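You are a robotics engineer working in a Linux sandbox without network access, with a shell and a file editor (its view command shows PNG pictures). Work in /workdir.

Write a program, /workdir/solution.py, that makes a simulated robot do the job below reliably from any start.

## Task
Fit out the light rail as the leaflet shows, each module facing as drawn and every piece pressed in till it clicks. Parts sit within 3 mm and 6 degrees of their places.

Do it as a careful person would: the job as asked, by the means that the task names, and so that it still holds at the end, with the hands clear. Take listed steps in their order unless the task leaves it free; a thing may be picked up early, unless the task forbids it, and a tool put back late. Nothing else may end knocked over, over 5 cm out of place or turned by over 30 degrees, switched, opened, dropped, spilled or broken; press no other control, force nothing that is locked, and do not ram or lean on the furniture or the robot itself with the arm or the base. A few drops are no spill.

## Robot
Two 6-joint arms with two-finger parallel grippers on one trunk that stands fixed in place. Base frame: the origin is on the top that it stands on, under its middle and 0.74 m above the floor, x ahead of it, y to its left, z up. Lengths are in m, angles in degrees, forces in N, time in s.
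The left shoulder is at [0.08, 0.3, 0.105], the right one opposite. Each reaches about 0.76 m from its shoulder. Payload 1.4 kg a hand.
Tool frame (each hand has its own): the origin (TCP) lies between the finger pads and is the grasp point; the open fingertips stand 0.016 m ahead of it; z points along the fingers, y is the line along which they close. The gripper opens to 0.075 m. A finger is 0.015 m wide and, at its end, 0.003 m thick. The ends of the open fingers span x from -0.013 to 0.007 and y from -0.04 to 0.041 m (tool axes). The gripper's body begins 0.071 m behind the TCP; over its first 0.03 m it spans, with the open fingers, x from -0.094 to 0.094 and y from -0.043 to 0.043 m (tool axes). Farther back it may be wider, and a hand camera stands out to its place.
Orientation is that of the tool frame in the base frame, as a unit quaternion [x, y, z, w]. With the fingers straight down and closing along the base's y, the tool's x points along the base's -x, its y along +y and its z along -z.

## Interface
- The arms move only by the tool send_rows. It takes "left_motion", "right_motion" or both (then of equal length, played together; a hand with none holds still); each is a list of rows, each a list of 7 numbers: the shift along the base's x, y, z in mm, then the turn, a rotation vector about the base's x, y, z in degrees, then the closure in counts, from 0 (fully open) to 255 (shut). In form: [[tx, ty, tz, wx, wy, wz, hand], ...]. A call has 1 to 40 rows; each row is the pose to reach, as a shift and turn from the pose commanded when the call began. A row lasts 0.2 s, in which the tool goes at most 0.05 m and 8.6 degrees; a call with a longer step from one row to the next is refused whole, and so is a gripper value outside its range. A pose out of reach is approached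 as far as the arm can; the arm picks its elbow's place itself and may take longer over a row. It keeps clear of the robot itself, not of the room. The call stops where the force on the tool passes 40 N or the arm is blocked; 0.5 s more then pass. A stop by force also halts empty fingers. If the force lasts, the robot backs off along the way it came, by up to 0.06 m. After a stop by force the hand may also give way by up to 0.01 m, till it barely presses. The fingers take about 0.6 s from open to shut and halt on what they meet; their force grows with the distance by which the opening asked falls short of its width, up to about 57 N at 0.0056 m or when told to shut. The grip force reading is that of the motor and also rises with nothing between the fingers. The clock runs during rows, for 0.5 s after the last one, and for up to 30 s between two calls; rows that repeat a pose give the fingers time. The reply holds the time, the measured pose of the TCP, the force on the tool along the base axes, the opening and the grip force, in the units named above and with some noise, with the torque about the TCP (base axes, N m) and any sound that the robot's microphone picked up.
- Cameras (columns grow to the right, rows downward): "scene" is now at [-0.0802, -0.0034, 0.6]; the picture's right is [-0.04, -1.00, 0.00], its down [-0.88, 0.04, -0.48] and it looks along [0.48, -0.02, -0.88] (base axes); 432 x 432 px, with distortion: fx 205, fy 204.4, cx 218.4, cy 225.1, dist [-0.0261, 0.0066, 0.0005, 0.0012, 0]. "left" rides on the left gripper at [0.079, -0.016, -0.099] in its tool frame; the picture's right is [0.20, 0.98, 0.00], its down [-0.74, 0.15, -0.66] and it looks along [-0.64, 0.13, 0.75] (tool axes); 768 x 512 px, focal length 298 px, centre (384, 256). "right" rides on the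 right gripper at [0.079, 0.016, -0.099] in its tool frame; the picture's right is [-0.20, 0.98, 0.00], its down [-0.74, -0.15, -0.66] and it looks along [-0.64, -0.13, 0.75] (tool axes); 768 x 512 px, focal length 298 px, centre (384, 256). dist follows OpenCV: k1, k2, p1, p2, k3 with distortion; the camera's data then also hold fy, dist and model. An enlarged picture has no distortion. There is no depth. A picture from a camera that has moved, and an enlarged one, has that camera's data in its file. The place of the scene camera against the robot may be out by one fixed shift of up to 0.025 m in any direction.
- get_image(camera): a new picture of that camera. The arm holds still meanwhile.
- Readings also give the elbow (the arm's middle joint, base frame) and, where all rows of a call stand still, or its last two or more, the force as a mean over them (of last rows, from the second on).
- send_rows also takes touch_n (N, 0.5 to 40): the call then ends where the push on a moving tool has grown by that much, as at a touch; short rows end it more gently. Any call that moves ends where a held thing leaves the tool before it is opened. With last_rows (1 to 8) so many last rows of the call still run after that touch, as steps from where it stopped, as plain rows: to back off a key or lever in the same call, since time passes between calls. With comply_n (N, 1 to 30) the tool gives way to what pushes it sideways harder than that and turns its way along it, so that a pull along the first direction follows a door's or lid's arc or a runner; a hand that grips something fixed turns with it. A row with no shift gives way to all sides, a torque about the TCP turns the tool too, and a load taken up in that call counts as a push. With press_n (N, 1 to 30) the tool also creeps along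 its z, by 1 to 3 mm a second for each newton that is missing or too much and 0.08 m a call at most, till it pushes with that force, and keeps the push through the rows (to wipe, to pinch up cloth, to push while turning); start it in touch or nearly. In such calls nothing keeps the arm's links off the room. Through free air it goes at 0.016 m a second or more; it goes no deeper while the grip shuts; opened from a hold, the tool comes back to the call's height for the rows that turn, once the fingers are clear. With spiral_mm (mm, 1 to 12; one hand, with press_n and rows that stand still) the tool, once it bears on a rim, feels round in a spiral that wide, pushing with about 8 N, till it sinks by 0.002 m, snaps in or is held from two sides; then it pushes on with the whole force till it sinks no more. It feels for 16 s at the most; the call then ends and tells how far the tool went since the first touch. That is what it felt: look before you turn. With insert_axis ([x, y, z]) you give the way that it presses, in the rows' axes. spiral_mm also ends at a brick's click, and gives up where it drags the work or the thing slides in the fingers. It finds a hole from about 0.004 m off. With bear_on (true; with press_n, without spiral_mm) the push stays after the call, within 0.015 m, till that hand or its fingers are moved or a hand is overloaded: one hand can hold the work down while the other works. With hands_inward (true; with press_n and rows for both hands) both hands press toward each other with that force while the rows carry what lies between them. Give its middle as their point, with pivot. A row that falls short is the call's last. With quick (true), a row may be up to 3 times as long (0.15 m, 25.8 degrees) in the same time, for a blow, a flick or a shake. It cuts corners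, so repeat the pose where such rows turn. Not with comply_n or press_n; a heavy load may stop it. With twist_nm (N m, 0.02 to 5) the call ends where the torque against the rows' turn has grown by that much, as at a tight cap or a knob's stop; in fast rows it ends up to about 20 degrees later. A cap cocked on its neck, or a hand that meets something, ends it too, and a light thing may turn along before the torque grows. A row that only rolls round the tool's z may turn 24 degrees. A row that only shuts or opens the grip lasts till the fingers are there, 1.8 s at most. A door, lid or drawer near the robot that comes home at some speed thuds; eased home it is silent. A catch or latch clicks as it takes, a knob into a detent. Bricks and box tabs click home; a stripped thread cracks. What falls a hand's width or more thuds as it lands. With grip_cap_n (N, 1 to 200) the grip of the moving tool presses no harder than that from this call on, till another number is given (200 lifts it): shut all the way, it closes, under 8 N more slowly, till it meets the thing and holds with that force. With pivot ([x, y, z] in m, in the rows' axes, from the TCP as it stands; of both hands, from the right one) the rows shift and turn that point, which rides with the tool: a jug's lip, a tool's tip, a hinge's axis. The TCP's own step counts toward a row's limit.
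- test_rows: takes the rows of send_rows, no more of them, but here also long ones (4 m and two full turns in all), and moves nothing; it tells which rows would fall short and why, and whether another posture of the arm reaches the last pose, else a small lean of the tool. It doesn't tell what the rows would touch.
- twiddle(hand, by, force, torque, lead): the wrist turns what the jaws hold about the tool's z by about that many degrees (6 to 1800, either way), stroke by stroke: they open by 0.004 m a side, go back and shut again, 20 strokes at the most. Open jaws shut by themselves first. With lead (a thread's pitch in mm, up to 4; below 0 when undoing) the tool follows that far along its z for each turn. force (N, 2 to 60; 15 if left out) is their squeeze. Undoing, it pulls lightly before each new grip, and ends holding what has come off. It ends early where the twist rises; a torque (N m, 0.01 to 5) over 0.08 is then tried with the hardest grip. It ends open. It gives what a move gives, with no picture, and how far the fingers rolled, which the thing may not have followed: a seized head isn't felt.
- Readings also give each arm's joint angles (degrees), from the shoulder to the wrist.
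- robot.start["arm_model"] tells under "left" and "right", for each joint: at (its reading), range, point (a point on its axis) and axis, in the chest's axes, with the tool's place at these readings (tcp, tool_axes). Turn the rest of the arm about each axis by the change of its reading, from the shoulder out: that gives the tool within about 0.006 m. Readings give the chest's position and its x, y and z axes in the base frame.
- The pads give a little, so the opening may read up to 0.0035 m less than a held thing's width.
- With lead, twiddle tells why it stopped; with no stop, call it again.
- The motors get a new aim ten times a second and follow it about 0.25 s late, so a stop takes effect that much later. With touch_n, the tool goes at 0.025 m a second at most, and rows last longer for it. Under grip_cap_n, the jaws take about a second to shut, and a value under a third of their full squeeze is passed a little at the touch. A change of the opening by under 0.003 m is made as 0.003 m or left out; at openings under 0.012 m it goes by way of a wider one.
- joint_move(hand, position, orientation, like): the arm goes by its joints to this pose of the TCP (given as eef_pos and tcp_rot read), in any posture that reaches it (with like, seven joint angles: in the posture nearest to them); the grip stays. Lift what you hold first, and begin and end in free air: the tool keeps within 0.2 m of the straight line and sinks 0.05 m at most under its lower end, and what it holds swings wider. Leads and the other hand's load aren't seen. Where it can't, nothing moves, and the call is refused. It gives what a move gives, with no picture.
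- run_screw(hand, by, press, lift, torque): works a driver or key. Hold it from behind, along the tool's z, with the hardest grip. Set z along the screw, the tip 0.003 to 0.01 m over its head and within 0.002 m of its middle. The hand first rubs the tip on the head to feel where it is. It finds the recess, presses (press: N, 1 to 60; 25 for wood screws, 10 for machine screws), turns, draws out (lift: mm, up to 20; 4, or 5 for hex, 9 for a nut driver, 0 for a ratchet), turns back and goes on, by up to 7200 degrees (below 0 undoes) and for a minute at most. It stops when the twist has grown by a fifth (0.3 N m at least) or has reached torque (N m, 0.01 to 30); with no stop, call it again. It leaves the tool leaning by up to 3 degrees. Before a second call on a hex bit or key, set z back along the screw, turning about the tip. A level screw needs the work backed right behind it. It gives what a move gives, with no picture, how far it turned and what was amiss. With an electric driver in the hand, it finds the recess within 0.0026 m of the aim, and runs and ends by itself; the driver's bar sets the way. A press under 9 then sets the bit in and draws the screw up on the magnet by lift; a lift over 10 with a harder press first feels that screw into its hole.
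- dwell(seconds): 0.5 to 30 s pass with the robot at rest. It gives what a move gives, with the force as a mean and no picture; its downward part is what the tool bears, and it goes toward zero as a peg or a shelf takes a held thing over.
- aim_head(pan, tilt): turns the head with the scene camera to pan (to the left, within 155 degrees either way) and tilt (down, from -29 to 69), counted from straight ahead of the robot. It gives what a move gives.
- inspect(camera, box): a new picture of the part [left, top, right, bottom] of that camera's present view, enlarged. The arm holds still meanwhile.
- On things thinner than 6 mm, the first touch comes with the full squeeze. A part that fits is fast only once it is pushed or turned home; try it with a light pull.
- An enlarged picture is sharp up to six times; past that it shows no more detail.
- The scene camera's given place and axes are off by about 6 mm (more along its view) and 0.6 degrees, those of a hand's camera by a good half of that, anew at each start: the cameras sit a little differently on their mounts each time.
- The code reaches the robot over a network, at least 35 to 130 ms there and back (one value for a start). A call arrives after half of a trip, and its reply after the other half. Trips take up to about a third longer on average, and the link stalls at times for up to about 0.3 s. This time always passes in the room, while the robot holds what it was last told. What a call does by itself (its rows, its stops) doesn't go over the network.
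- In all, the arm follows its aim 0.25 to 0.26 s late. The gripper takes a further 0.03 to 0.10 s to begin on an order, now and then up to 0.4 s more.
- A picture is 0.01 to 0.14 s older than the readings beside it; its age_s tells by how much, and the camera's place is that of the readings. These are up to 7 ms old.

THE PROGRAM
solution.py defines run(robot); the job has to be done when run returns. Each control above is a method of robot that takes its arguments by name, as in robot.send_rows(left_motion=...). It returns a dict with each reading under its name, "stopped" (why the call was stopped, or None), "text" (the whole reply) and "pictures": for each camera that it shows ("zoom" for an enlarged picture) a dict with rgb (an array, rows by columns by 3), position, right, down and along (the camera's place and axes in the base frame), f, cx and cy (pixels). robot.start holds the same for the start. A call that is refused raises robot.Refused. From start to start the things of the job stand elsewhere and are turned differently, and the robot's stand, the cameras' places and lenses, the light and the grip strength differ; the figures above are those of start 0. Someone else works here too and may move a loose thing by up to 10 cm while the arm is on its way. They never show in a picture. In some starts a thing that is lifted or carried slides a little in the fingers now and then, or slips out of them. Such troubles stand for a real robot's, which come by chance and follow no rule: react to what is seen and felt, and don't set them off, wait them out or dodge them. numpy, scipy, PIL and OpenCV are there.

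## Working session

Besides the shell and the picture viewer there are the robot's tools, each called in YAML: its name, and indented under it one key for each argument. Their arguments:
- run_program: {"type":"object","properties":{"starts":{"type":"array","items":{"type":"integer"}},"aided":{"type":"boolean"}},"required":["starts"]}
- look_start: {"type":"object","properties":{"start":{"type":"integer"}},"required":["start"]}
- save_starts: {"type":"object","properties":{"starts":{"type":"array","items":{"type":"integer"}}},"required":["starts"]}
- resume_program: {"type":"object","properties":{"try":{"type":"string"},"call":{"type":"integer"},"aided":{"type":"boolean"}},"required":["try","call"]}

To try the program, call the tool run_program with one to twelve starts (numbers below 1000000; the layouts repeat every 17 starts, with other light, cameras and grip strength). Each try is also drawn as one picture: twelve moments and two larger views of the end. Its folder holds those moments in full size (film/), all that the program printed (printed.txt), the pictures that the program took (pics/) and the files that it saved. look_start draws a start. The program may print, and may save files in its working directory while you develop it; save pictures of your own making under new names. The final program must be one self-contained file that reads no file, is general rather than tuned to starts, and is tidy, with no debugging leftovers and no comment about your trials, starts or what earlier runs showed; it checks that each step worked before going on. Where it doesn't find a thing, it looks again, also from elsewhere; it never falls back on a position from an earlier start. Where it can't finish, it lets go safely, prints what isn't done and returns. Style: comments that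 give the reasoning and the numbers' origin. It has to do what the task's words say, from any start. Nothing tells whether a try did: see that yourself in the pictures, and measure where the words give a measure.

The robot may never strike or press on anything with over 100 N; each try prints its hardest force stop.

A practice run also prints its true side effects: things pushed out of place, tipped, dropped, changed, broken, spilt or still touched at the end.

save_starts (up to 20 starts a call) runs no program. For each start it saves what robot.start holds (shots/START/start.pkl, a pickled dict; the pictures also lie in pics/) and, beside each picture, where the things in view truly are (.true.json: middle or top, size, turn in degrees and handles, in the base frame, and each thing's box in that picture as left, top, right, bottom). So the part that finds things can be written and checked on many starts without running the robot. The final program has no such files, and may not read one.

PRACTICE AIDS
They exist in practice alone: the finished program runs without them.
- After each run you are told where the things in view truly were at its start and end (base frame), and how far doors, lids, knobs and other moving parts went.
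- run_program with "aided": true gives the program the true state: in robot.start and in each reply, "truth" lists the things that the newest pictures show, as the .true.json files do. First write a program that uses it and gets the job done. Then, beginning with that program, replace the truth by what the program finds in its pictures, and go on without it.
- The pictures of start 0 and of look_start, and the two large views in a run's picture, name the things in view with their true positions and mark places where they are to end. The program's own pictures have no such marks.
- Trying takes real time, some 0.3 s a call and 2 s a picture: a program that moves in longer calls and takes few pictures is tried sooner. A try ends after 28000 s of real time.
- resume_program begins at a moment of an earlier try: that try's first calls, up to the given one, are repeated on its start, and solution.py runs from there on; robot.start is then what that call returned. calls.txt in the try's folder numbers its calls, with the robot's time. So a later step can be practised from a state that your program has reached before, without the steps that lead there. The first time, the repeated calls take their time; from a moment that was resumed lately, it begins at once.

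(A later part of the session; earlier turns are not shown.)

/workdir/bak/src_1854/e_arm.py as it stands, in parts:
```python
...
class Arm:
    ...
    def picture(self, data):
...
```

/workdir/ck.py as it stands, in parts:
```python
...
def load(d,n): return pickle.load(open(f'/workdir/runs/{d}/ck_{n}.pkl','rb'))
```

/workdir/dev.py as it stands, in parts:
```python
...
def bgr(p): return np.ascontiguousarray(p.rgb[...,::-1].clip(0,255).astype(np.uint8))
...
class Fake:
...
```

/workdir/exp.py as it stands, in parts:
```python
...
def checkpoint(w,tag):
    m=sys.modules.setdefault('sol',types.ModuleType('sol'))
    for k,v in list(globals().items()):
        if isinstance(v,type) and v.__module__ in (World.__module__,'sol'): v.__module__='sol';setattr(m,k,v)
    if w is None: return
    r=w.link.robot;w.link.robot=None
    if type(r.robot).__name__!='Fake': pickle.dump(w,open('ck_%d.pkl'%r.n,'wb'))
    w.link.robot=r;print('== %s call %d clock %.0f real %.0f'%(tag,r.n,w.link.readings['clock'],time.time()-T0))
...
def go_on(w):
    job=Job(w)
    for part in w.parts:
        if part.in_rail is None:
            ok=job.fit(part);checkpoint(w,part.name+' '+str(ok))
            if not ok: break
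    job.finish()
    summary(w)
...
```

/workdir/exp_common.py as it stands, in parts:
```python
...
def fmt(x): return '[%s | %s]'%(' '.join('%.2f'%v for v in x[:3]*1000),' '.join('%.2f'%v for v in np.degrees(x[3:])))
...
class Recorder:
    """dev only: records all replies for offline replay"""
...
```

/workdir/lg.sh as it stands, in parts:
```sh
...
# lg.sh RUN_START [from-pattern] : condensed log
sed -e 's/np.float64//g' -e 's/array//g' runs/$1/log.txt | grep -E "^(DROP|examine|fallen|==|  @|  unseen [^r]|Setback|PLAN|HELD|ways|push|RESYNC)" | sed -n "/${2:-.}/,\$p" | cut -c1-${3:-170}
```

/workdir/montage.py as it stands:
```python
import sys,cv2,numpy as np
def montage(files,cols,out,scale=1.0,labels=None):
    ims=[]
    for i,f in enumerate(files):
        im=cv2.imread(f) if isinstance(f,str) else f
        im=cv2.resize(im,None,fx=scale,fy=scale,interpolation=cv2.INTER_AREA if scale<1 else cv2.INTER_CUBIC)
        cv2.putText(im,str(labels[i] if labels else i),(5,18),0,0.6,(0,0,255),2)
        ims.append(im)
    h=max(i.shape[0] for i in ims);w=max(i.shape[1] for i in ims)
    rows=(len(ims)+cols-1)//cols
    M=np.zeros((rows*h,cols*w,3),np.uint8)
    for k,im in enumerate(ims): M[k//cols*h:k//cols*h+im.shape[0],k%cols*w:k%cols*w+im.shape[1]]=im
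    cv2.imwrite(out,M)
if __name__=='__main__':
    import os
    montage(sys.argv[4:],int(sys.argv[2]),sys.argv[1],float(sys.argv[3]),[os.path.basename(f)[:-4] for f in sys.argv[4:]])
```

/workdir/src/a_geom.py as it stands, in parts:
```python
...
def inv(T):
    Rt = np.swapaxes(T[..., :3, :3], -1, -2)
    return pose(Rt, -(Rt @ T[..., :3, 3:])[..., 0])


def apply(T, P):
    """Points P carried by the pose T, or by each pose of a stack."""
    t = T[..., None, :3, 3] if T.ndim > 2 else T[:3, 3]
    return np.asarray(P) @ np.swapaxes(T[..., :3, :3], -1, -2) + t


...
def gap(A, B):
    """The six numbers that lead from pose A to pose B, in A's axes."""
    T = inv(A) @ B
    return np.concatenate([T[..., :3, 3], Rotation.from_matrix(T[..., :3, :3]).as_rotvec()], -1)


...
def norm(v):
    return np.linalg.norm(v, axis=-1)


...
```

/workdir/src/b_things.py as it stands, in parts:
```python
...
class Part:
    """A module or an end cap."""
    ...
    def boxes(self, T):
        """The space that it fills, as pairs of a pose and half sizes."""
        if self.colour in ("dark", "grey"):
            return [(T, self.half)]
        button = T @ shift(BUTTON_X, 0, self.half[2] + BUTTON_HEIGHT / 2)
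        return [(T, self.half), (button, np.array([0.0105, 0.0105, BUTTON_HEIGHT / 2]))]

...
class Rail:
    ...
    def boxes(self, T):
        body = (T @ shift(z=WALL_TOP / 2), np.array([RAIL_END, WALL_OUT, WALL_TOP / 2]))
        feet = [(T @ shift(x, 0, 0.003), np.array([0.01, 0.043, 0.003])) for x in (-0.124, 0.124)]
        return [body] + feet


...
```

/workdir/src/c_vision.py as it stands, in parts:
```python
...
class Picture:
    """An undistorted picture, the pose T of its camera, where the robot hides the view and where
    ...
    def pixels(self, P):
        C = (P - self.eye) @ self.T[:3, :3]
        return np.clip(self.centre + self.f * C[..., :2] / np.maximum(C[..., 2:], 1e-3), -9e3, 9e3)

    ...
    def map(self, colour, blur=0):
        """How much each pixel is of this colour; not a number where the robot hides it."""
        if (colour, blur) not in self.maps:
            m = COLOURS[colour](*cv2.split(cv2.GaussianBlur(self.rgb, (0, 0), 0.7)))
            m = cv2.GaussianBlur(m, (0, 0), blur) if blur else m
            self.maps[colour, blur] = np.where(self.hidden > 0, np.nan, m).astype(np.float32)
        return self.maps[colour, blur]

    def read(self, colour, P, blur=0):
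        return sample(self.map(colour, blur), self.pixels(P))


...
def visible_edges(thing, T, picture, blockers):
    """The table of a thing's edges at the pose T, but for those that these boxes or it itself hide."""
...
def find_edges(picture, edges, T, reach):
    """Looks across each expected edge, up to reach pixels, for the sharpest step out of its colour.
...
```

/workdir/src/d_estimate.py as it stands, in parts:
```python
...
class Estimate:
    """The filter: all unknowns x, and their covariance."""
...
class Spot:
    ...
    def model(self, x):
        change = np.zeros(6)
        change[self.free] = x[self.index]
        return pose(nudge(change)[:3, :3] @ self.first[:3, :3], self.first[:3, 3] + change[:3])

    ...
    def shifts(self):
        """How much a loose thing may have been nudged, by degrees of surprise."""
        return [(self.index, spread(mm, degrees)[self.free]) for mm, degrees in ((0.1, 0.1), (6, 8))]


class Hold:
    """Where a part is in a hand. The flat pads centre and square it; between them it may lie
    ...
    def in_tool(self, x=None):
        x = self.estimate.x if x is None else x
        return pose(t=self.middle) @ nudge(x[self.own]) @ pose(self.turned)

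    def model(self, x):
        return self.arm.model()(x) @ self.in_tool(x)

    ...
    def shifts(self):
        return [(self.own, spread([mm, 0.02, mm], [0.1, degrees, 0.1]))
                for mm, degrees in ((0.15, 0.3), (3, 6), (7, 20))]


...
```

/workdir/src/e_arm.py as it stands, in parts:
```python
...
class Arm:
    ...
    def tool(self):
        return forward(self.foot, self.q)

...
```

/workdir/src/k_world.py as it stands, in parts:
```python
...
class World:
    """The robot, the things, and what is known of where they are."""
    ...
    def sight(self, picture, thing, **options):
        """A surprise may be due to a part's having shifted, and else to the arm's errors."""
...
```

run_program:
  starts: [131,132,133,134,135,136,137,138]
  aided: true

```text
start 131: the program ran to its end; ended at 636 s after 418 calls; force stops 0; side effects: none; picture: runs/046_start131/film.png
truly, at the start (base frame, m): feed module middle [0.221, -0.057, 0.013], turned -138.0 degrees; green light module middle [0.17, -0.197, 0.016], turned -19.0 degrees; red light module middle [0.264, 0.224, 0.016], turned -38.0 degrees; white light module middle [-0.059, 0.134, 0.016], turned 137.0 degrees; yellow light module middle [0.681, 0.337, 0.016], turned -141.0 degrees; purple light module middle [0.51, 0.389, 0.016], turned -35.0 degrees; end cap middle [0.471, 0.166, 0.011], turned 56.0 degrees; end cap middle [0.358, 0.04, 0.011], turned 105.0 degrees; light rail leaflet middle [0.557, -0.009, 0.133], turned -138.0 degrees
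truly, at the end (base frame, m): feed module middle [0.417, 0.297, 0.021], turned -135.0 degrees; green light module middle [0.373, 0.253, 0.024], turned -135.0 degrees; red light module middle [0.33, 0.209, 0.024], turned -135.0 degrees; white light module middle [0.285, 0.165, 0.024], turned -135.0 degrees; yellow light module middle [0.242, 0.122, 0.024], turned -135.0 degrees; purple light module middle [0.198, 0.077, 0.024], turned -135.0 degrees; end cap middle [0.448, 0.328, 0.023], turned 45.0 degrees; end cap middle [0.167, 0.046, 0.023], turned 45.0 degrees
DONE {} real 442

start 132: the program ran to its end; ended at 871 s after 560 calls; force stops 0; side effects: none; picture: runs/046_start132/film.png
truly, at the start (base frame, m): feed module middle [0.106, 0.027, 0.013], turned 47.0 degrees; green light module middle [0.199, 0.0, 0.016], turned -119.0 degrees; red light module middle [0.548, 0.502, 0.016], turned 82.0 degrees; white light module middle [0.486, 0.209, 0.016], turned 97.0 degrees; yellow light module middle [0.327, 0.283, 0.016], turned -141.0 degrees; purple light module middle [0.636, 0.391, 0.016], turned -35.0 degrees; end cap middle [0.724, 0.439, 0.011], turned 176.0 degrees; end cap middle [0.39, 0.106, 0.011], turned 166.0 degrees; light rail leaflet middle [0.568, 0.011, 0.133], turned -128.0 degrees
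truly, at the end (base frame, m): feed module middle [0.488, 0.367, 0.021], turned -135.0 degrees; green light module middle [0.444, 0.324, 0.024], turned -135.0 degrees; red light module middle [0.4, 0.28, 0.024], turned -135.0 degrees; white light module middle [0.357, 0.236, 0.025], turned -135.0 degrees; yellow light module middle [0.312, 0.192, 0.024], turned -135.0 degrees; purple light module middle [0.269, 0.149, 0.024], turned -135.0 degrees; end cap middle [0.238, 0.117, 0.024], turned -135.0 degrees; end cap middle [0.519, 0.399, 0.023], turned 45.0 degrees
DONE {"the green module isn't where it was": 1} real 565

start 133: the program ran to its end; ended at 681 s after 430 calls; force stops 1, the hardest at 40 N; side effects: none; picture: runs/046_start133/film.png
truly, at the start (base frame, m): feed module middle [0.334, -0.127, 0.013], turned -106.0 degrees; green light module middle [0.107, 0.153, 0.016], turned 21.0 degrees; red light module middle [0.015, 0.655, 0.016], turned 158.0 degrees; white light module middle [0.354, 0.336, 0.016], turned 51.0 degrees; yellow light module middle [0.176, 0.465, 0.016], turned 17.0 degrees; purple light module middle [0.33, 0.528, 0.016], turned 150.0 degrees; end cap middle [0.341, 0.186, 0.011], turned -108.0 degrees; end cap middle [0.294, 0.05, 0.011], turned -156.0 degrees; light rail leaflet middle [0.552, 0.383, 0.133], turned -104.0 degrees
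truly, at the end (base frame, m): feed module middle [0.235, 0.455, 0.021], turned -90.0 degrees; green light module middle [0.235, 0.393, 0.024], turned -90.0 degrees; red light module middle [0.235, 0.331, 0.024], turned -90.0 degrees; white light module middle [0.235, 0.269, 0.024], turned -90.0 degrees; yellow light module middle [0.235, 0.207, 0.024], turned -90.0 degrees; purple light module middle [0.235, 0.145, 0.024], turned -90.0 degrees; end cap middle [0.235, 0.499, 0.024], turned -89.0 degrees; end cap middle [0.235, 0.101, 0.023], turned 90.0 degrees; light rail leaflet middle [0.552, 0.383, 0.133], turned -104.0 degrees
DONE {'the left arm stopped: stopped in row 4 (left ': 1} real 452

start 134: the program ran to its end; ended at 691 s after 475 calls; force stops 0; side effects: none; picture: runs/046_start134/film.png
truly, at the start (base frame, m): feed module middle [0.225, -0.057, 0.013], turned -38.0 degrees; green light module middle [0.287, -0.203, 0.016], turned -2.0 degrees; red light module middle [0.269, 0.318, 0.016], turned -4.0 degrees; white light module middle [0.075, 0.097, 0.016], turned 74.0 degrees; yellow light module middle [0.577, 0.56, 0.016], turned -57.0 degrees; purple light module middle [0.324, 0.113, 0.016], turned 72.0 degrees; end cap middle [0.539, 0.401, 0.011], turned -67.0 degrees; end cap middle [0.516, 0.266, 0.011], turned -67.0 degrees; light rail leaflet middle [0.561, -0.025, 0.133], turned -145.0 degrees
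truly, at the end (base frame, m): feed module middle [0.417, 0.297, 0.021], turned -135.0 degrees; green light module middle [0.374, 0.253, 0.024], turned -135.0 degrees; red light module middle [0.33, 0.209, 0.024], turned -135.0 degrees; white light module middle [0.286, 0.166, 0.024], turned -135.0 degrees; yellow light module middle [0.242, 0.121, 0.024], turned -135.0 degrees; purple light module middle [0.198, 0.078, 0.024], turned -135.0 degrees; end cap middle [0.167, 0.047, 0.024], turned 45.0 degrees; end cap middle [0.448, 0.328, 0.023], turned -135.0 degrees
DONE {} real 474

start 135: the program ran to its end; ended at 630 s after 405 calls; force stops 0; side effects: none; picture: runs/046_start135/film.png
truly, at the start (base frame, m): feed module middle [0.025, -0.123, 0.013], turned -70.0 degrees; green light module middle [0.308, 0.078, 0.016], turned 37.0 degrees; red light module middle [0.262, 0.282, 0.016], turned 54.0 degrees; white light module middle [0.477, 0.207, 0.016], turned -145.0 degrees; yellow light module middle [0.379, 0.371, 0.016], turned -148.0 degrees; purple light module middle [0.543, 0.289, 0.016], turned 89.0 degrees; end cap middle [0.48, 0.396, 0.011], turned 88.0 degrees; end cap middle [0.177, -0.017, 0.011], turned -55.0 degrees; light rail leaflet middle [0.529, -0.051, 0.133], turned -120.0 degrees
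truly, at the end (base frame, m): feed module middle [0.417, 0.297, 0.021], turned -135.0 degrees; green light module middle [0.374, 0.253, 0.024], turned -135.0 degrees; red light module middle [0.329, 0.209, 0.024], turned -135.0 degrees; white light module middle [0.285, 0.165, 0.024], turned -135.0 degrees; yellow light module middle [0.242, 0.121, 0.024], turned -135.0 degrees; purple light module middle [0.198, 0.077, 0.024], turned -135.0 degrees; end cap middle [0.448, 0.328, 0.023], turned -135.0 degrees; end cap middle [0.167, 0.047, 0.024], turned 45.0 degrees
DONE {} real 429

start 136: the program ran to its end; ended at 1001 s after 644 calls; force stops 1, the hardest at 40 N; side effects: none; picture: runs/046_start136/film.png
truly, at the start (base frame, m): feed module middle [0.735, 0.383, 0.013], turned 100.0 degrees; green light module middle [0.541, 0.495, 0.016], turned -39.0 degrees; red light module middle [0.315, -0.045, 0.016], turned 165.0 degrees; white light module middle [0.284, 0.225, 0.016], turned 48.0 degrees; yellow light module middle [0.115, 0.045, 0.016], turned 155.0 degrees; purple light module middle [0.163, -0.184, 0.016], turned -179.0 degrees; end cap middle [0.24, 0.146, 0.011], turned 100.0 degrees; end cap middle [0.163, 0.184, 0.011], turned 19.0 degrees; light rail leaflet middle [0.266, 0.544, 0.133], turned 36.0 degrees
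truly, at the end (base frame, m): feed module middle [0.29, 0.127, 0.021], turned 45.0 degrees; green light module middle [0.333, 0.171, 0.024], turned 45.0 degrees; red light module middle [0.377, 0.215, 0.024], turned 45.0 degrees; white light module middle [0.421, 0.259, 0.024], turned 45.0 degrees; yellow light module middle [0.465, 0.303, 0.024], turned 45.0 degrees; purple light module middle [0.509, 0.346, 0.024], turned 45.0 degrees; end cap middle [0.54, 0.377, 0.023], turned -135.0 degrees; end cap middle [0.259, 0.096, 0.023], turned 45.0 degrees; light rail leaflet middle [0.266, 0.544, 0.133], turned 36.0 degrees
DONE {'the left arm stopped: stopped in row 5 (left ': 1, 'the left arm stopped: stopped in row 6 (left ': 1, 'the left arm stopped: stopped in row 4 (left ': 1} real 617

start 137: the program ran to its end; ended at 829 s after 548 calls; force stops 0; side effects: none; picture: runs/046_start137/film.png
truly, at the start (base frame, m): feed module middle [0.698, 0.454, 0.013], turned 132.0 degrees; green light module middle [0.65, 0.261, 0.016], turned 127.0 degrees; red light module middle [0.123, -0.017, 0.016], turned 100.0 degrees; white light module middle [0.35, 0.262, 0.016], turned 165.0 degrees; yellow light module middle [0.367, -0.14, 0.016], turned 67.0 degrees; purple light module middle [0.251, -0.243, 0.016], turned 64.0 degrees; end cap middle [0.155, 0.079, 0.011], turned 67.0 degrees; end cap middle [0.325, 0.157, 0.011], turned 96.0 degrees; light rail leaflet middle [0.301, 0.507, 0.133], turned 52.0 degrees
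truly, at the end (base frame, m): feed module middle [0.36, 0.056, 0.021], turned 45.0 degrees; green light module middle [0.404, 0.1, 0.024], turned 45.0 degrees; red light module middle [0.448, 0.144, 0.024], turned 45.0 degrees; white light module middle [0.492, 0.188, 0.024], turned 45.0 degrees; yellow light module middle [0.536, 0.232, 0.024], turned 45.0 degrees; purple light module middle [0.58, 0.276, 0.024], turned 45.0 degrees; end cap middle [0.611, 0.307, 0.023], turned -135.0 degrees; end cap middle [0.329, 0.025, 0.023], turned -135.0 degrees; light rail leaflet middle [0.284, 0.528, 0.133], turned 45.0 degrees
DONE {} real 542

start 138: the program ran to its end; ended at 745 s after 465 calls; force stops 0; side effects: none; picture: runs/046_start138/film.png
truly, at the start (base frame, m): feed module middle [0.229, -0.478, 0.013], turned -153.0 degrees; green light module middle [0.32, -0.471, 0.016], turned 71.0 degrees; red light module middle [0.362, 0.109, 0.016], turned 67.0 degrees; white light module middle [0.374, -0.58, 0.016], turned 20.0 degrees; yellow light module middle [0.14, 0.194, 0.016], turned 161.0 degrees; purple light module middle [0.322, 0.264, 0.016], turned -103.0 degrees; end cap middle [0.336, -0.162, 0.011], turned 106.0 degrees; end cap middle [0.137, -0.412, 0.011], turned 58.0 degrees; light rail leaflet middle [0.546, -0.245, 0.133], turned -88.0 degrees
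truly, at the end (base frame, m): feed module middle [0.235, 0.005, 0.021], turned -90.0 degrees; green light module middle [0.235, -0.057, 0.024], turned -90.0 degrees; red light module middle [0.235, -0.119, 0.024], turned -90.0 degrees; white light module middle [0.235, -0.181, 0.024], turned -90.0 degrees; yellow light module middle [0.235, -0.243, 0.024], turned -90.0 degrees; purple light module middle [0.235, -0.305, 0.024], turned -90.0 degrees; end cap middle [0.235, 0.049, 0.023], turned -90.0 degrees; end cap middle [0.235, -0.349, 0.024], turned 90.0 degrees
DONE {'the left arm stopped: stopped in row 6 (left ': 1, 'the right arm stopped: stopped in row 6 (righ': 1} real 494
```

```bash
cd /workdir && python chk.py 046 041 040 039 038 037; cat > tr.py <<'EOF'
# python tr.py RUN name from to : true poses of things over calls
import pickle,numpy as np,sys
f=open('/workdir/runs/%s/replay.pkl'%sys.argv[1],'rb');n=-1;last=None
while True:
    try: name,a,r=pickle.load(f)
    except EOFError: break
    n+='refused' not in r
    if int(sys.argv[3])<=n<=int(sys.argv[4]):
        side=next((k[:-7] for k in a if k.endswith('_motion')),None)
        T=[(t['centre'],t['yaw'],t.get('tilt')) for t in r.get('truth',[]) if t['name'].startswith(sys.argv[2])]
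        if side or T!=last: print(n,name[:4],(r.get('stopped') or '')[:50],side and (r[side+'_ft_force'],r[side+'_gripper_width']),T if T!=last else '','SNAP' if 'snap' in r.get('text','') else '')
        last=T
EOF
sed -e 's/np.float64//g' -e 's/array//g' runs/043_start123/log.txt | sed -n '/== purple/,$p' | grep -v "^sight" | cut -c1-160
```

```text
/037_start70 BAD mm 99.0 deg 170 snaps 2 
/037_start74 BAD mm 99.0 deg 138 snaps 2 
/037_start75 BAD mm 99.0 deg 130 snaps 2 
/037_start78 BAD mm 99.0 deg 176 snaps 2 
/038_start88 ok  mm 1.2 deg 0 snaps 8 
/038_start90 ok  mm 1.1 deg 0 snaps 8 
/038_start91 ok  mm 1.3 deg 1 snaps 8 
/039_start92 BAD mm 99.0 deg 90 snaps 5 
/039_start93 ok  mm 0.6 deg 1 snaps 8 
/039_start95 ok  mm 0.5 deg 0 snaps 8 
/039_start96 BAD mm 99.0 deg 112 snaps 2 
/040_start96 BAD mm 99.0 deg 112 snaps 0 
/041_start85 ok  mm 0.9 deg 1 snaps 8 
/041_start86 ok  mm 1.3 deg 2 snaps 8 
/041_start94 ok  mm 0.6 deg 0 snaps 8 {'heard: thud'}
/041_start98 ok  mm 1.0 deg 0 snaps 8 
046_start131 ok  mm 0.8 deg 0 snaps 8 
046_start132 ok  mm 1.4 deg 1 snaps 8 
046_start133 ok  mm 1.0 deg 1 snaps 8 
046_start134 ok  mm 1.1 deg 1 snaps 8 
046_start135 ok  mm 1.4 deg 1 snaps 8 
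046_start136 ok  mm 0.7 deg 1 snaps 8 
046_start137 ok  mm 0.8 deg 1 snaps 8 
046_start138 ok  mm 1.0 deg 1 snaps 8 
== purple module True call 321 clock 488 real 312
ribs 0.35 0.17 0.7 0.7 0.19
PLAN first end cap left False 5.5 tilt 35 -39 elbow [123. 147.] spare [ 2. 52.]
take [-1.43  0.22 -0.74]
grip 0.0389 54.8
HELD False 4.0 [250.   430.    17.51] -39
put 0.9776315958656066 [1.15 1.11 0.98 | 0.00 0.00 0.00]
PLAN first end cap left True 0.1 tilt 5 5 elbow [128. 104.] spare [86. 10.]
take [-0.16  1.25  1.66]
take [-0.34 -0.09  0.77]
grip 0.0389 55.2
HELD True 0.1 [374.61 257.16  22.5 ] 5
miss [1.38 -1.16 37.25 | -0.25 7.40 0.24]
miss [-0.13 -1.40 11.39 | -0.18 0.66 0.08]
miss [0.24 -0.14 10.95 | 0.10 -0.07 -0.16]
miss [-0.37 0.11 4.77 | -0.08 -0.28 -0.19]
press False [0.7, -0.3, 9.2] [-1.36 -0.31 3.56 | -0.08 -0.28 -0.19]
['heard: snap']
press True [-0.9, 0.1, 10.5] [-1.26 0.68 -0.25 | 0.10 0.14 -0.06]
== first end cap True call 373 clock 569 real 366
ribs 6.47 0.92 -0.9 0.5 0.22
PLAN second end cap right False 7.8 tilt 0 0 elbow [137. 119.] spare [ 9. 70.]
take [-0.7  -0.2  -0.09]
grip 0.0298 55.1
HELD False 6.9 [ 190. -110.   11.] 1
put 0.41440252839712244 [-0.61 0.83 0.41 | 0.00 0.00 0.00]
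PLAN second end cap right False 4.6 tilt 45 -37 elbow [145. 142.] spare [16. 36.]
take [-1.83 -0.11 -0.41]
grip 0.0389 55.1
HELD False 3.3 [  70.   -530.     16.65] -36
put 1.995592779638136 [-0.83 -0.36 2.00 | 0.00 0.00 0.00]
PLAN second end cap right True 0.4 tilt 0 0 elbow [125. 111.] spare [72.  4.]
take [0.78 0.11 1.53]
take [-0.37 -1.01 -0.1 ]
grip 0.0389 54.8
HELD True 0.4 [ 92.56 -24.55  22.5 ] 0
miss [-0.69 -2.10 37.10 | 0.12 -0.11 -0.32]
miss [-1.08 -0.68 35.49 | 0.02 0.13 0.12]
miss [0.55 1.15 10.96 | 0.24 0.19 0.03]
miss [0.09 0.01 9.66 | 0.07 0.25 -0.07]
miss [0.07 -0.33 4.28 | 0.22 0.03 -0.18]
press False [0.0, -0.8, 6.6] [-0.74 0.14 2.70 | 0.11 0.07 0.08]
press False [0.6, -1.0, 12.0] [-0.34 -0.28 2.31 | 0.11 0.07 0.08]
press False [0.8, -0.1, 14.2] [-0.34 0.17 1.51 | 0.06 -0.04 0.19]
press False [0.2, 0.6, 17.4] [0.52 -0.74 0.74 | 0.07 -0.02 0.19]
['heard: snap']
press True [0.2, 1.9, 21.0] [0.46 -0.51 -3.90 | -0.21 0.21 0.10]
== second end cap True call 448 clock 688 real 446
```

```bash
cd /workdir && python tr.py 043_start123 end 350 376 | cut -c1-200; sed -e 's/np.float64//g' -e 's/array//g' runs/043_start123/log.txt | sed -n '/HELD True 0.1 .374/,/== first/p' | cut -c1-200
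```

```text
350 send  ([0.3, -0.3, 0.7], 0.0559) [([0.253, 0.426, 0.016], -90.0, 0), ([0.034, -0.087, 0.011], -97.0, 90)] 
352 send  ([1.0, -0.3, 1.1], 0.0559)  
354 send  ([0.6, 0.5, 2.7], 0.0389) [([0.252, 0.426, 0.016], -90.0, 0), ([0.034, -0.087, 0.011], -97.0, 90)] 
355 send  ([-0.9, -0.4, -2.2], 0.0389) [([0.252, 0.425, 0.064], -90.0, 0), ([0.034, -0.087, 0.011], -97.0, 90)] 
357 send  ([0.4, -0.7, -0.1], 0.0389) [([0.38, 0.259, 0.072], -135.0, 0), ([0.034, -0.087, 0.011], -97.0, 90)] 
359 send  ([3.4, -0.2, 1.0], 0.0389) [([0.379, 0.258, 0.061], -135.0, 1), ([0.034, -0.087, 0.011], -97.0, 90)] 
361 send  ([2.1, -0.2, -0.6], 0.0389) [([0.376, 0.256, 0.037], -135.0, 8), ([0.034, -0.087, 0.011], -97.0, 90)] 
362 send  ([-1.6, 1.0, 0.2], 0.0389) [([0.378, 0.256, 0.036], -135.0, 8), ([0.034, -0.087, 0.011], -97.0, 90)] 
364 send  ([0.8, 0.0, 1.0], 0.0389) [([0.378, 0.257, 0.035], -135.0, 9), ([0.034, -0.087, 0.011], -97.0, 90)] 
366 send  ([-0.9, 0.4, 3.5], 0.0389) [([0.377, 0.257, 0.03], -135.0, 9), ([0.034, -0.087, 0.011], -97.0, 90)] 
367 send  ([-1.0, 0.3, 6.0], 0.0389) [([0.377, 0.257, 0.029], -135.0, 9), ([0.034, -0.087, 0.011], -97.0, 90)] 
369 send  ([0.7, -0.3, 9.2], 0.0389) [([0.377, 0.257, 0.028], -135.0, 9), ([0.034, -0.087, 0.011], -97.0, 90)] 
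370 send  ([-0.9, 0.1, 10.5], 0.0389) [([0.377, 0.256, 0.025], -135.0, 9), ([0.034, -0.087, 0.011], -97.0, 90)] SNAP
371 send  ([1.3, -0.2, 2.5], 0.0389)  
372 send  ([0.7, 0.8, 0.1], 0.0479) [([0.377, 0.257, 0.025], -135.0, 7), ([0.034, -0.087, 0.011], -97.0, 90)] 
373 send  ([-0.4, -0.5, -1.8], 0.0479)  
374 send  ([1.3, -0.9, 0.4], 0.0479)  
375 send  ([-0.3, -1.3, 0.1], 0.0479)  
HELD True 0.1 [374.61 257.16  22.5 ] 5
sight first end cap True 0.69 24 moved [-0.19 -0.09 -0.10 | -0.07 3.23 -0.63] sig [0.87 0.72 0.91 | 0.59 1.38 0.58]
sight rail True 0.77 114 moved [-0.31 0.00 0.34 | 0.01 0.38 0.05] sig [1.44 1.36 1.25 | 0.50 0.52 0.49]
sight rail False 0.77 115 moved [-0.32 0.01 0.37 | 0.02 0.43 0.04] sig [8.62 8.50 7.65 | 1.73 1.63 1.67]
miss [1.38 -1.16 37.25 | -0.25 7.40 0.24]
sight rail True 0.79 122 moved [-0.39 -0.46 -0.63 | -0.17 0.17 -0.08] sig [1.83 1.81 1.61 | 0.52 0.55 0.51]
sight rail False 0.78 121 moved [-0.40 -0.46 -0.66 | -0.17 0.15 -0.08] sig [8.20 8.57 7.91 | 1.79 1.58 1.67]
miss [-0.13 -1.40 11.39 | -0.18 0.66 0.08]
sight rail True 0.78 120 moved [-0.31 -0.01 -0.04 | 0.03 0.02 0.04] sig [1.14 1.09 0.98 | 0.44 0.46 0.42]
sight rail False 0.78 120 moved [-0.31 -0.02 -0.05 | 0.02 0.02 0.05] sig [8.07 8.46 7.83 | 1.78 1.55 1.64]
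miss [0.24 -0.14 10.95 | 0.10 -0.07 -0.16]
sight rail True 0.79 127 moved [-0.43 -0.56 -0.41 | -0.04 -0.09 -0.04] sig [1.49 1.47 1.30 | 0.47 0.47 0.45]
sight rail False 0.76 123 moved [-0.43 -0.56 -0.40 | -0.05 -0.08 -0.03] sig [8.06 8.43 7.87 | 1.78 1.56 1.65]
miss [-0.37 0.11 4.77 | -0.08 -0.28 -0.19]
press False [0.7, -0.3, 9.2] [-1.36 -0.31 3.56 | -0.08 -0.28 -0.19]
['heard: snap']
press True [-0.9, 0.1, 10.5] [-1.26 0.68 -0.25 | 0.10 0.14 -0.06]
== first end cap True call 373 clock 569 real 366
```

```bash
cd /workdir && cat > dbg2.py <<'EOF'
# python dbg2.py out RUN call,call,.. : held part's edges before (yellow) and after (green found / blue missed) the sighting
exec(open('/workdir/dev.py').read());exec(open('/workdir/exp.py').read())
LEVEL=int(os.environ.get('L',0));OUT=sys.stdout;T0=time.time();checkpoint(None,'')
ims=[];d='/workdir/runs/'+sys.argv[2];calls=list(map(int,sys.argv[3].split(',')))
ck=max(c for c in [int(f.split('_')[-1][:-4]) for f in glob.glob(d+'/ck_*')] if c<calls[0])
fake=Fake(d,calls[-1]+1);old=World.sight
def s(self,picture,thing,**o):
    held=fake.k in calls and isinstance(thing.spot,Hold)
    if held: before=thing.spot.in_tool()
    r=old(self,picture,thing,**o)
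    if held:
        T=thing.spot.T;T0_=T@inv(thing.spot.in_tool())@before;print(fake.k,r,fmt(gap(before,thing.spot.in_tool())))
        e=visible_edges(thing,T,picture,self.boxes(thing));uv,ac,inv_,found=find_edges(picture,e,T,1.5)
        k=4;im=(255*(bgr(picture)/255.)**0.6).astype(np.uint8);im[picture.hidden>0]=im[picture.hidden>0]//4*3+np.uint8([0,20,20]);im=cv2.resize(im,None,fx=k,fy=k,interpolation=cv2.INTER_CUBIC)
        px=lambda u:tuple(((u+.5)*k-.5).round().astype(int).tolist())
        for u in picture.pixels(apply(T0_,e['at'])): cv2.circle(im,px(u),2,(0,255,255),-1)
        P=picture.pixels(apply(T,e['at']))
        for u,i,f in zip(P,inv_,found): cv2.circle(im,px(u),3,(0,255,0) if f else (255,200,0) if i else (128,128,128),-1)
        c=(P.mean(0)*k).astype(int);ims.append(im[c[1]-260:c[1]+260,c[0]-300:c[0]+300])
    return r
World.sight=s
w=pickle.load(open(f'{d}/ck_{ck}.pkl','rb'));w.link.robot=Recorder(fake);w.link.robot.n=ck;fake.k=ck
try: go_on(w)
except Diverged as e: print(e)
ims+=[ims[0]*0]*(len(ims)%2)
cv2.imwrite('/workdir/v/%s.png'%sys.argv[1],np.vstack([np.hstack(ims[i:i+2]) for i in range(0,len(ims),2)]))
EOF
SRC=/workdir/bak/src_r044 OMP_NUM_THREADS=1 python dbg2.py cap_pitch1 043_start123 356,358,360,363 | tail -6; grep -h -E "^(hold|PLAN)" runs/04[1-6]*/log.txt | awk '/^PLAN/{n=$2} /^hold/{print n,$0}' | awk '{gsub(/[\[\]]/,"");if ($3^2+$5^2>4 || $8^2>4) print}' | head -50
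```

```text
356 True [0.16 0.04 -0.20 | 0.04 0.02 -0.03]
358 True [0.02 0.01 0.01 | 0.02 0.05 -0.01]
360 True [-0.72 -0.01 0.22 | 0.07 7.29 -0.07]
363 True [0.49 0.01 -0.35 | -0.02 0.88 -0.04]
call 364 send_rows
feed hold -0.38 -0.05 -4.85 | -0.16 -0.19 0.19
yellow hold 0.12 0.08 -4.03 | 0.62 0.46 0.34
first hold -1.67 -0.03 -1.47 | 0.04 7.62 0.10
first hold 1.39 -0.03 -1.30 | 0.00 -6.03 0.21
feed hold 0.10 1.81 -4.06 | 14.10 -0.01 -0.07
first hold -1.82 -0.04 -4.03 | 0.02 4.75 -0.07
feed hold -0.33 0.04 -6.70 | -0.05 1.49 -0.02
first hold 1.14 -0.08 -1.14 | 0.03 -5.78 0.12
yellow hold 0.43 -0.04 -11.76 | -0.01 -0.63 -0.13
green hold 0.71 0.00 -6.22 | 0.52 0.44 0.14
yellow hold 0.25 -0.01 -6.18 | 0.13 0.44 0.11
```

View /workdir/v/cap_pitch1.png

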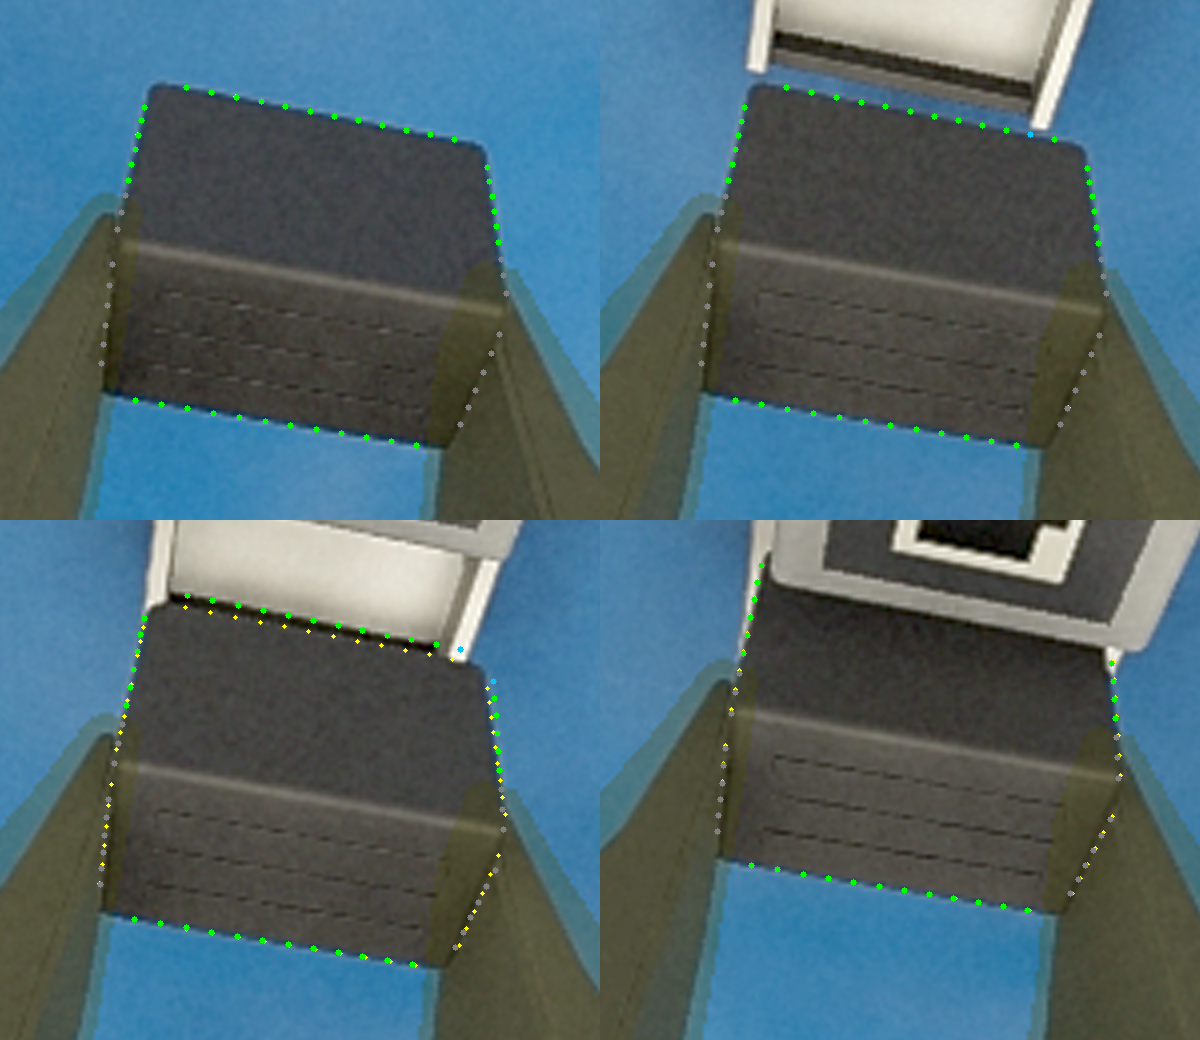

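```bash
cd /workdir && cp -r src bak/src_r046 && mkdir -p holds && cat > mkholds.py <<'EOF'
# python mkholds.py RUN.. : stores every sighting of a held part, for offline tests
exec(open('/workdir/dev.py').read());exec(open('/workdir/exp.py').read())
LEVEL=0;OUT=sys.stdout;T0=time.time();checkpoint(None,'')
import io,contextlib
old=World.sight
for d in sorted(sum([glob.glob('/workdir/runs/%s_*'%a) for a in sys.argv[1:]],[])):
    cks=sorted(int(f.split('_')[-1][:-4]) for f in glob.glob(d+'/ck_*'));rows=[];holds=[]
    fake=Fake(d)
    def s(self,picture,thing,**o):
        held=isinstance(thing.spot,Hold) and thing.is_cap
        if held:
            before=thing.spot.in_tool()
            if thing.spot not in holds: holds.append(thing.spot)
        r=old(self,picture,thing,**o)
        if held:
            rep=fake.log[fake.k][2];tool=thing.spot.arm.tool
            tr=[t for t in rep.get('truth',[]) if t['name'].startswith('end')]
            tr=min(tr,key=lambda t:norm(np.array(t['centre'])-thing.spot.T[:3,3])) if tr else None
            rows.append(dict(run=d[-12:],call=fake.k,hold=len(holds),name=thing.name,data=list(rep['pictures'].values())[0],hidden=np.packbits(picture.hidden>0),rail=np.packbits(picture.rail>0),
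                cam=picture.model(self.estimate.x),tool=tool,boxes=self.boxes(thing),before=before,after=thing.spot.in_tool(),ok=r,truth=tr,railT=self.rail.spot.T,slot=thing.slot))
        return r
    World.sight=s
    ck=cks[6];w=pickle.load(open(f'{d}/ck_{ck}.pkl','rb'));w.link.robot=Recorder(fake);w.link.robot.n=ck;fake.k=ck
    end='end'
    try:
        with contextlib.redirect_stdout(io.StringIO()): go_on(w)
    except Diverged as e: end=str(e)
    sys.stdout=OUT;print(d[-12:],len(holds),len(rows),end,fake.k,len(fake.log),flush=True)
    pickle.dump(rows,open('/workdir/holds/%s.pkl'%d.split('/')[-1],'wb'))
EOF
export OMP_NUM_THREADS=1
(SRC=/workdir/bak/src_r044 python mkholds.py 043 044 2>&1 | grep -v ^DONE > /tmp/h1.txt &  (SRC=/workdir/bak/src_r046 python mkholds.py 046; SRC=/workdir/bak/src_r042 python mkholds.py 041 042) 2>&1 | grep -v ^DONE > /tmp/h2.txt; wait); cat /tmp/h1.txt /tmp/h2.txt; du -sh holds
```

```text
043_start119 5 18 end 518 519
043_start120 4 17 end 494 495
043_start121 4 19 end 422 423
043_start122 4 20 end 425 426
043_start123 5 19 end 449 450
043_start124 4 16 end 404 405
044_start125 5 17 end 471 472
044_start126 4 17 end 468 469
044_start127 6 22 end 493 494
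044_start128 5 19 end 493 494
044_start129 5 19 end 501 502
044_start130 5 18 end 442 443
046_start131 5 17 end 418 419
046_start132 6 20 end 560 561
046_start133 4 16 end 430 431
046_start134 4 19 end 475 476
046_start135 4 19 end 405 406
046_start136 5 22 end 644 645
046_start137 4 19 end 548 549
046_start138 4 19 end 465 466
/041_start85 5 19 end 598 599
/041_start86 2 7 call 469 get_image 469 615
/041_start94 7 22 end 489 490
/041_start98 6 19 end 481 482
042_start104 4 15 end 444 445
042_start106 5 19 end 482 483
042_start108 4 15 end 430 431
042_start114 5 19 end 436 437
042_start116 4 17 end 462 463
042_start117 4 16 end 446 447
330M	holds
```

```bash
cd /workdir && cat > evholds.py <<'EOF'
# re-runs the stored sightings of held caps with the present source (or OLD=1: as recorded)
exec(open('/workdir/dev.py').read())
LEVEL=int(os.environ.get('L',0))
exec(os.environ.get('P',''))
class FakeArm:
    def __init__(s): s.estimate=Estimate();s.errors=np.zeros(0,int)
    def model(s): return lambda x:s.tool
def tl(T): return np.degrees(np.arccos(np.clip(T[2,2],-1,1)))
out=[];only=sys.argv[1:]
for f in sorted(glob.glob('/workdir/holds/*.pkl')):
    if only and not any(o in f for o in only): continue
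    rows=pickle.load(open(f,'rb'))
    for h in sorted({r['hold'] for r in rows}):
        R=[r for r in rows if r['hold']==h];arm=FakeArm();part=Part(R[0]['name'],'dark',R[0]['slot']);part.spot=Hold(arm,R[0]['before']);first=part.spot.in_tool();seq=[]
        for r in R:
            arm.tool=r['tool']
            if os.environ.get('OLD'): ok,now=r['ok'],r['after']
            else:
                p=Picture({**r['data'],'rgb':cv2.imdecode(r['data']['rgb'],1)});sh=p.hidden.shape
                p.hidden,p.rail=[np.unpackbits(r[k]).reshape(sh).astype(np.float32) for k in('hidden','rail')]
                p.index,p.model,p.camera=np.zeros(0,int),(lambda x,r=r:r['cam']),arm
                ok=sight(arm.estimate,p,part,r['boxes'],part.spot.shifts());now=part.spot.in_tool()
            T=arm.tool@now;t=r['truth'];g=gap(first,now)
            seq.append((r['call'],ok,g[0]*1000,g[2]*1000,np.degrees(g[4]),tl(T)-t['tilt'] if t else 0,(T[2,3]-t['centre'][2])*1000 if t else 0,t['centre'][2] if t else 1))
        S=np.array(seq,float);out.append((R[0]['run'],S))
        if abs(S[:,4]).max()>2.5 or abs(S[:,5]).max()>2.5 or not S[:,1].all() or np.hypot(S[:,2],S[:,3]).max()>2.5:
            print(R[0]['run'],int(S[0,0]),'seat' if S[-1,7]<0.04 and len(S)>3 else 'bench',' '.join('%s(%.1f %.1f %.1f|%.0f)'%('' if s[1] else 'NO',*s[2:6]) for s in S))
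last=np.array([S[-1] for _,S in out if len(S)>3]);print(len(out),'holds',len(last),'long; tilt error at the end pct',np.percentile(abs(last[:,5]),[50,90,100]).round(1),'turn',np.percentile(abs(last[:,4]),[50,90,100]).round(1),'shift x',np.percentile(abs(last[:,2]),[50,90,100]).round(1),'unseen',sum((S[:,1]==0).sum() for _,S in out))
EOF
export OMP_NUM_THREADS=1; OLD=1 python evholds.py; time python evholds.py | tail -1
```

```text
042_start108 340 bench (-1.7 -1.5 7.6|-8) (-1.5 -1.2 7.4|-8)
042_start117 355 bench (1.4 -1.3 -6.0|-7) (-0.1 -0.5 0.3|-1)
043_start120 394 bench (-1.8 -4.0 4.8|-5) (-0.2 -0.9 -0.1|0)
043_start123 356 seat (0.2 -0.2 0.0|0) (0.2 -0.2 0.1|0) (-0.5 0.0 7.4|6) (-0.1 -0.4 8.2|-7) (-0.0 -0.4 8.1|-9) (-0.1 -0.3 7.9|-9)
044_start127 390 seat (0.1 -0.0 0.1|1) (-0.0 -0.1 0.1|-1) (-0.1 -0.2 0.2|1) (-0.0 -0.2 0.3|0) (-0.1 -0.2 0.3|-1) (-0.1 -0.3 0.2|-1) (-0.1 -0.3 0.2|-1) (-0.1 -0.3 0.2|0) (-0.0 0.2 0.5|-11)
046_start134 371 bench (1.1 -1.1 -5.8|-5) (-0.4 0.4 -0.2|-1)
046_start137 497 bench (0.3 -0.4 0.3|-0) (-1.1 -0.5 6.0|-7)
138 holds 59 long; tilt error at the end pct [ 0.7  0.9 10.9] turn [0.3 1.  7.9] shift x [0.2 0.5 0.7] unseen 0
138 holds 59 long; tilt error at the end pct [ 0.7  0.9 11.1] turn [0.3 1.  7.9] shift x [0.2 0.5 0.7] unseen 1
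real	0m22.338s
user	0m21.706s
sys	0m0.389s
```

```bash
cd /workdir && cat > vholds.py <<'EOF'
# python vholds.py out run:call ... : the edges at the pose before the sighting
exec(open('/workdir/dev.py').read())
ims=[]
for a in sys.argv[2:]:
    run,call=a.split(':');r=[r for r in pickle.load(open(f'/workdir/holds/{run}.pkl','rb')) if r['call']==int(call)][0]
    p=Picture({**r['data'],'rgb':cv2.imdecode(r['data']['rgb'],1)});sh=p.hidden.shape
    p.hidden,p.rail=[np.unpackbits(r[k]).reshape(sh).astype(np.float32) for k in('hidden','rail')];p.T=r['cam']
    part=Part('c','dark',0);part.spot=Hold.__new__(Hold);T=r['tool']@r['before']
    e=visible_edges(part,T,p,r['boxes']);uv,ac,inv_,found=find_edges(p,e,T,4)
    k=3;im=(255*(bgr(p)/255.)**0.6).astype(np.uint8);im=cv2.resize(im,None,fx=k,fy=k,interpolation=cv2.INTER_CUBIC)
    px=lambda u:tuple(((u+.5)*k-.5).round().astype(int).tolist());P=p.pixels(apply(T,e['at']))
    for u,v,i,f in zip(P,uv,inv_,found):
        cv2.circle(im,px(u),2,(0,255,255) if f else (255,200,0) if i else (128,128,128),-1)
        if f: cv2.circle(im,px(v),2,(0,255,0),-1)
    c=(P.mean(0)*k).astype(int);ims.append(im[c[1]-190:c[1]+190,c[0]-210:c[0]+210])
ims+=[ims[0]*0]*(-len(ims)%3)
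cv2.imwrite('/workdir/v/%s.png'%sys.argv[1],np.vstack([np.hstack(ims[i:i+3]) for i in range(0,len(ims),3)]))
EOF
python - <<'EOF'
import pickle
print([r['call'] for r in pickle.load(open('/workdir/holds/046_start137.pkl','rb'))],[r['call'] for r in pickle.load(open('/workdir/holds/044_start127.pkl','rb'))])
EOF
python vholds.py cap_pitch2 042_start108:340 042_start117:355 043_start120:394 046_start134:371 046_start137:499 044_start127:418
```

```text
[442, 446, 465, 467, 469, 472, 474, 477, 497, 499, 517, 521, 524, 527, 530, 533, 535, 537, 540] [350, 352, 368, 370, 390, 393, 395, 397, 400, 402, 404, 407, 418, 439, 441, 457, 459, 474, 476, 478, 481, 484]
```

View /workdir/v/cap_pitch2.png

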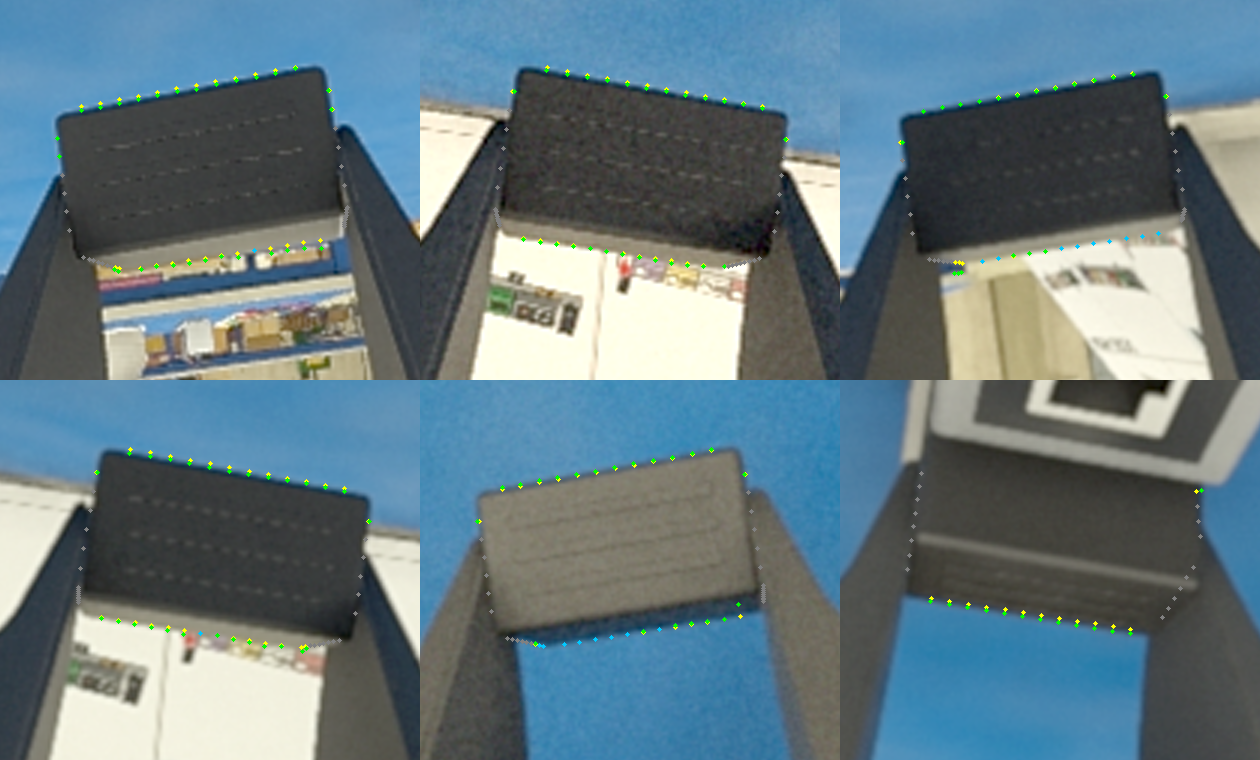

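```bash
cd /workdir && grep -n "^hold" runs/0[34]*/log.txt | sed 's/[][]//g' | awk '{if (($2^2+$3^2+$4^2>6 || $6^2+$7^2+$8^2>9)) print}' | cut -c1-120
```

```text
runs/030_start53/log.txt:67:hold -0.07 -0.02 -10.92 | 0.13 0.85 -0.08
runs/030_start53/log.txt:109:hold 0.28 -0.07 -6.62 | -0.10 1.30 -0.01
runs/030_start60/log.txt:239:hold 2.54 -0.09 0.04 | -0.02 -2.03 0.07
runs/032_start61/log.txt:67:hold 0.01 -0.28 -6.18 | -4.11 -0.08 -0.13
runs/032_start61/log.txt:75:hold -0.32 -0.07 -10.85 | -0.11 1.55 -0.17
runs/034_start68/log.txt:92:hold 0.12 0.13 -6.29 | 0.33 1.41 0.10
runs/034_start77/log.txt:88:hold 0.87 0.11 -6.71 | -0.26 0.64 0.16
runs/035_start69/log.txt:160:hold 2.45 -0.03 -0.27 | 0.04 0.06 0.04
runs/037_start74/log.txt:50:hold 0.30 -0.01 -9.81 | -0.20 1.57 -0.18
runs/038_start88/log.txt:24:hold 0.12 0.16 -9.77 | -0.04 -1.85 -0.10
runs/038_start88/log.txt:156:hold 0.14 -0.95 -1.20 | -4.31 -0.16 -0.09
runs/038_start88/log.txt:164:hold 0.12 -0.04 -8.97 | 0.57 0.03 -0.38
runs/039_start95/log.txt:99:hold 0.11 -0.14 -4.30 | 0.06 0.37 0.02
runs/041_start94/log.txt:12:hold -0.38 -0.05 -4.85 | -0.16 -0.19 0.19
runs/041_start94/log.txt:112:hold 0.12 0.08 -4.03 | 0.62 0.46 0.34
runs/042_start108/log.txt:123:hold -1.67 -0.03 -1.47 | 0.04 7.62 0.10
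runs/042_start117/log.txt:125:hold 1.39 -0.03 -1.30 | 0.00 -6.03 0.21
runs/043_start119/log.txt:22:hold 0.10 1.81 -4.06 | 14.10 -0.01 -0.07
runs/043_start120/log.txt:170:hold -1.82 -0.04 -4.03 | 0.02 4.75 -0.07
runs/044_start126/log.txt:46:hold -0.33 0.04 -6.70 | -0.05 1.49 -0.02
runs/046_start134/log.txt:138:hold 1.14 -0.08 -1.14 | 0.03 -5.78 0.12
runs/046_start136/log.txt:153:hold 0.43 -0.04 -11.76 | -0.01 -0.63 -0.13
runs/046_start138/log.txt:26:hold 0.71 0.00 -6.22 | 0.52 0.44 0.14
runs/046_start138/log.txt:86:hold 0.25 -0.01 -6.18 | 0.13 0.44 0.11
```

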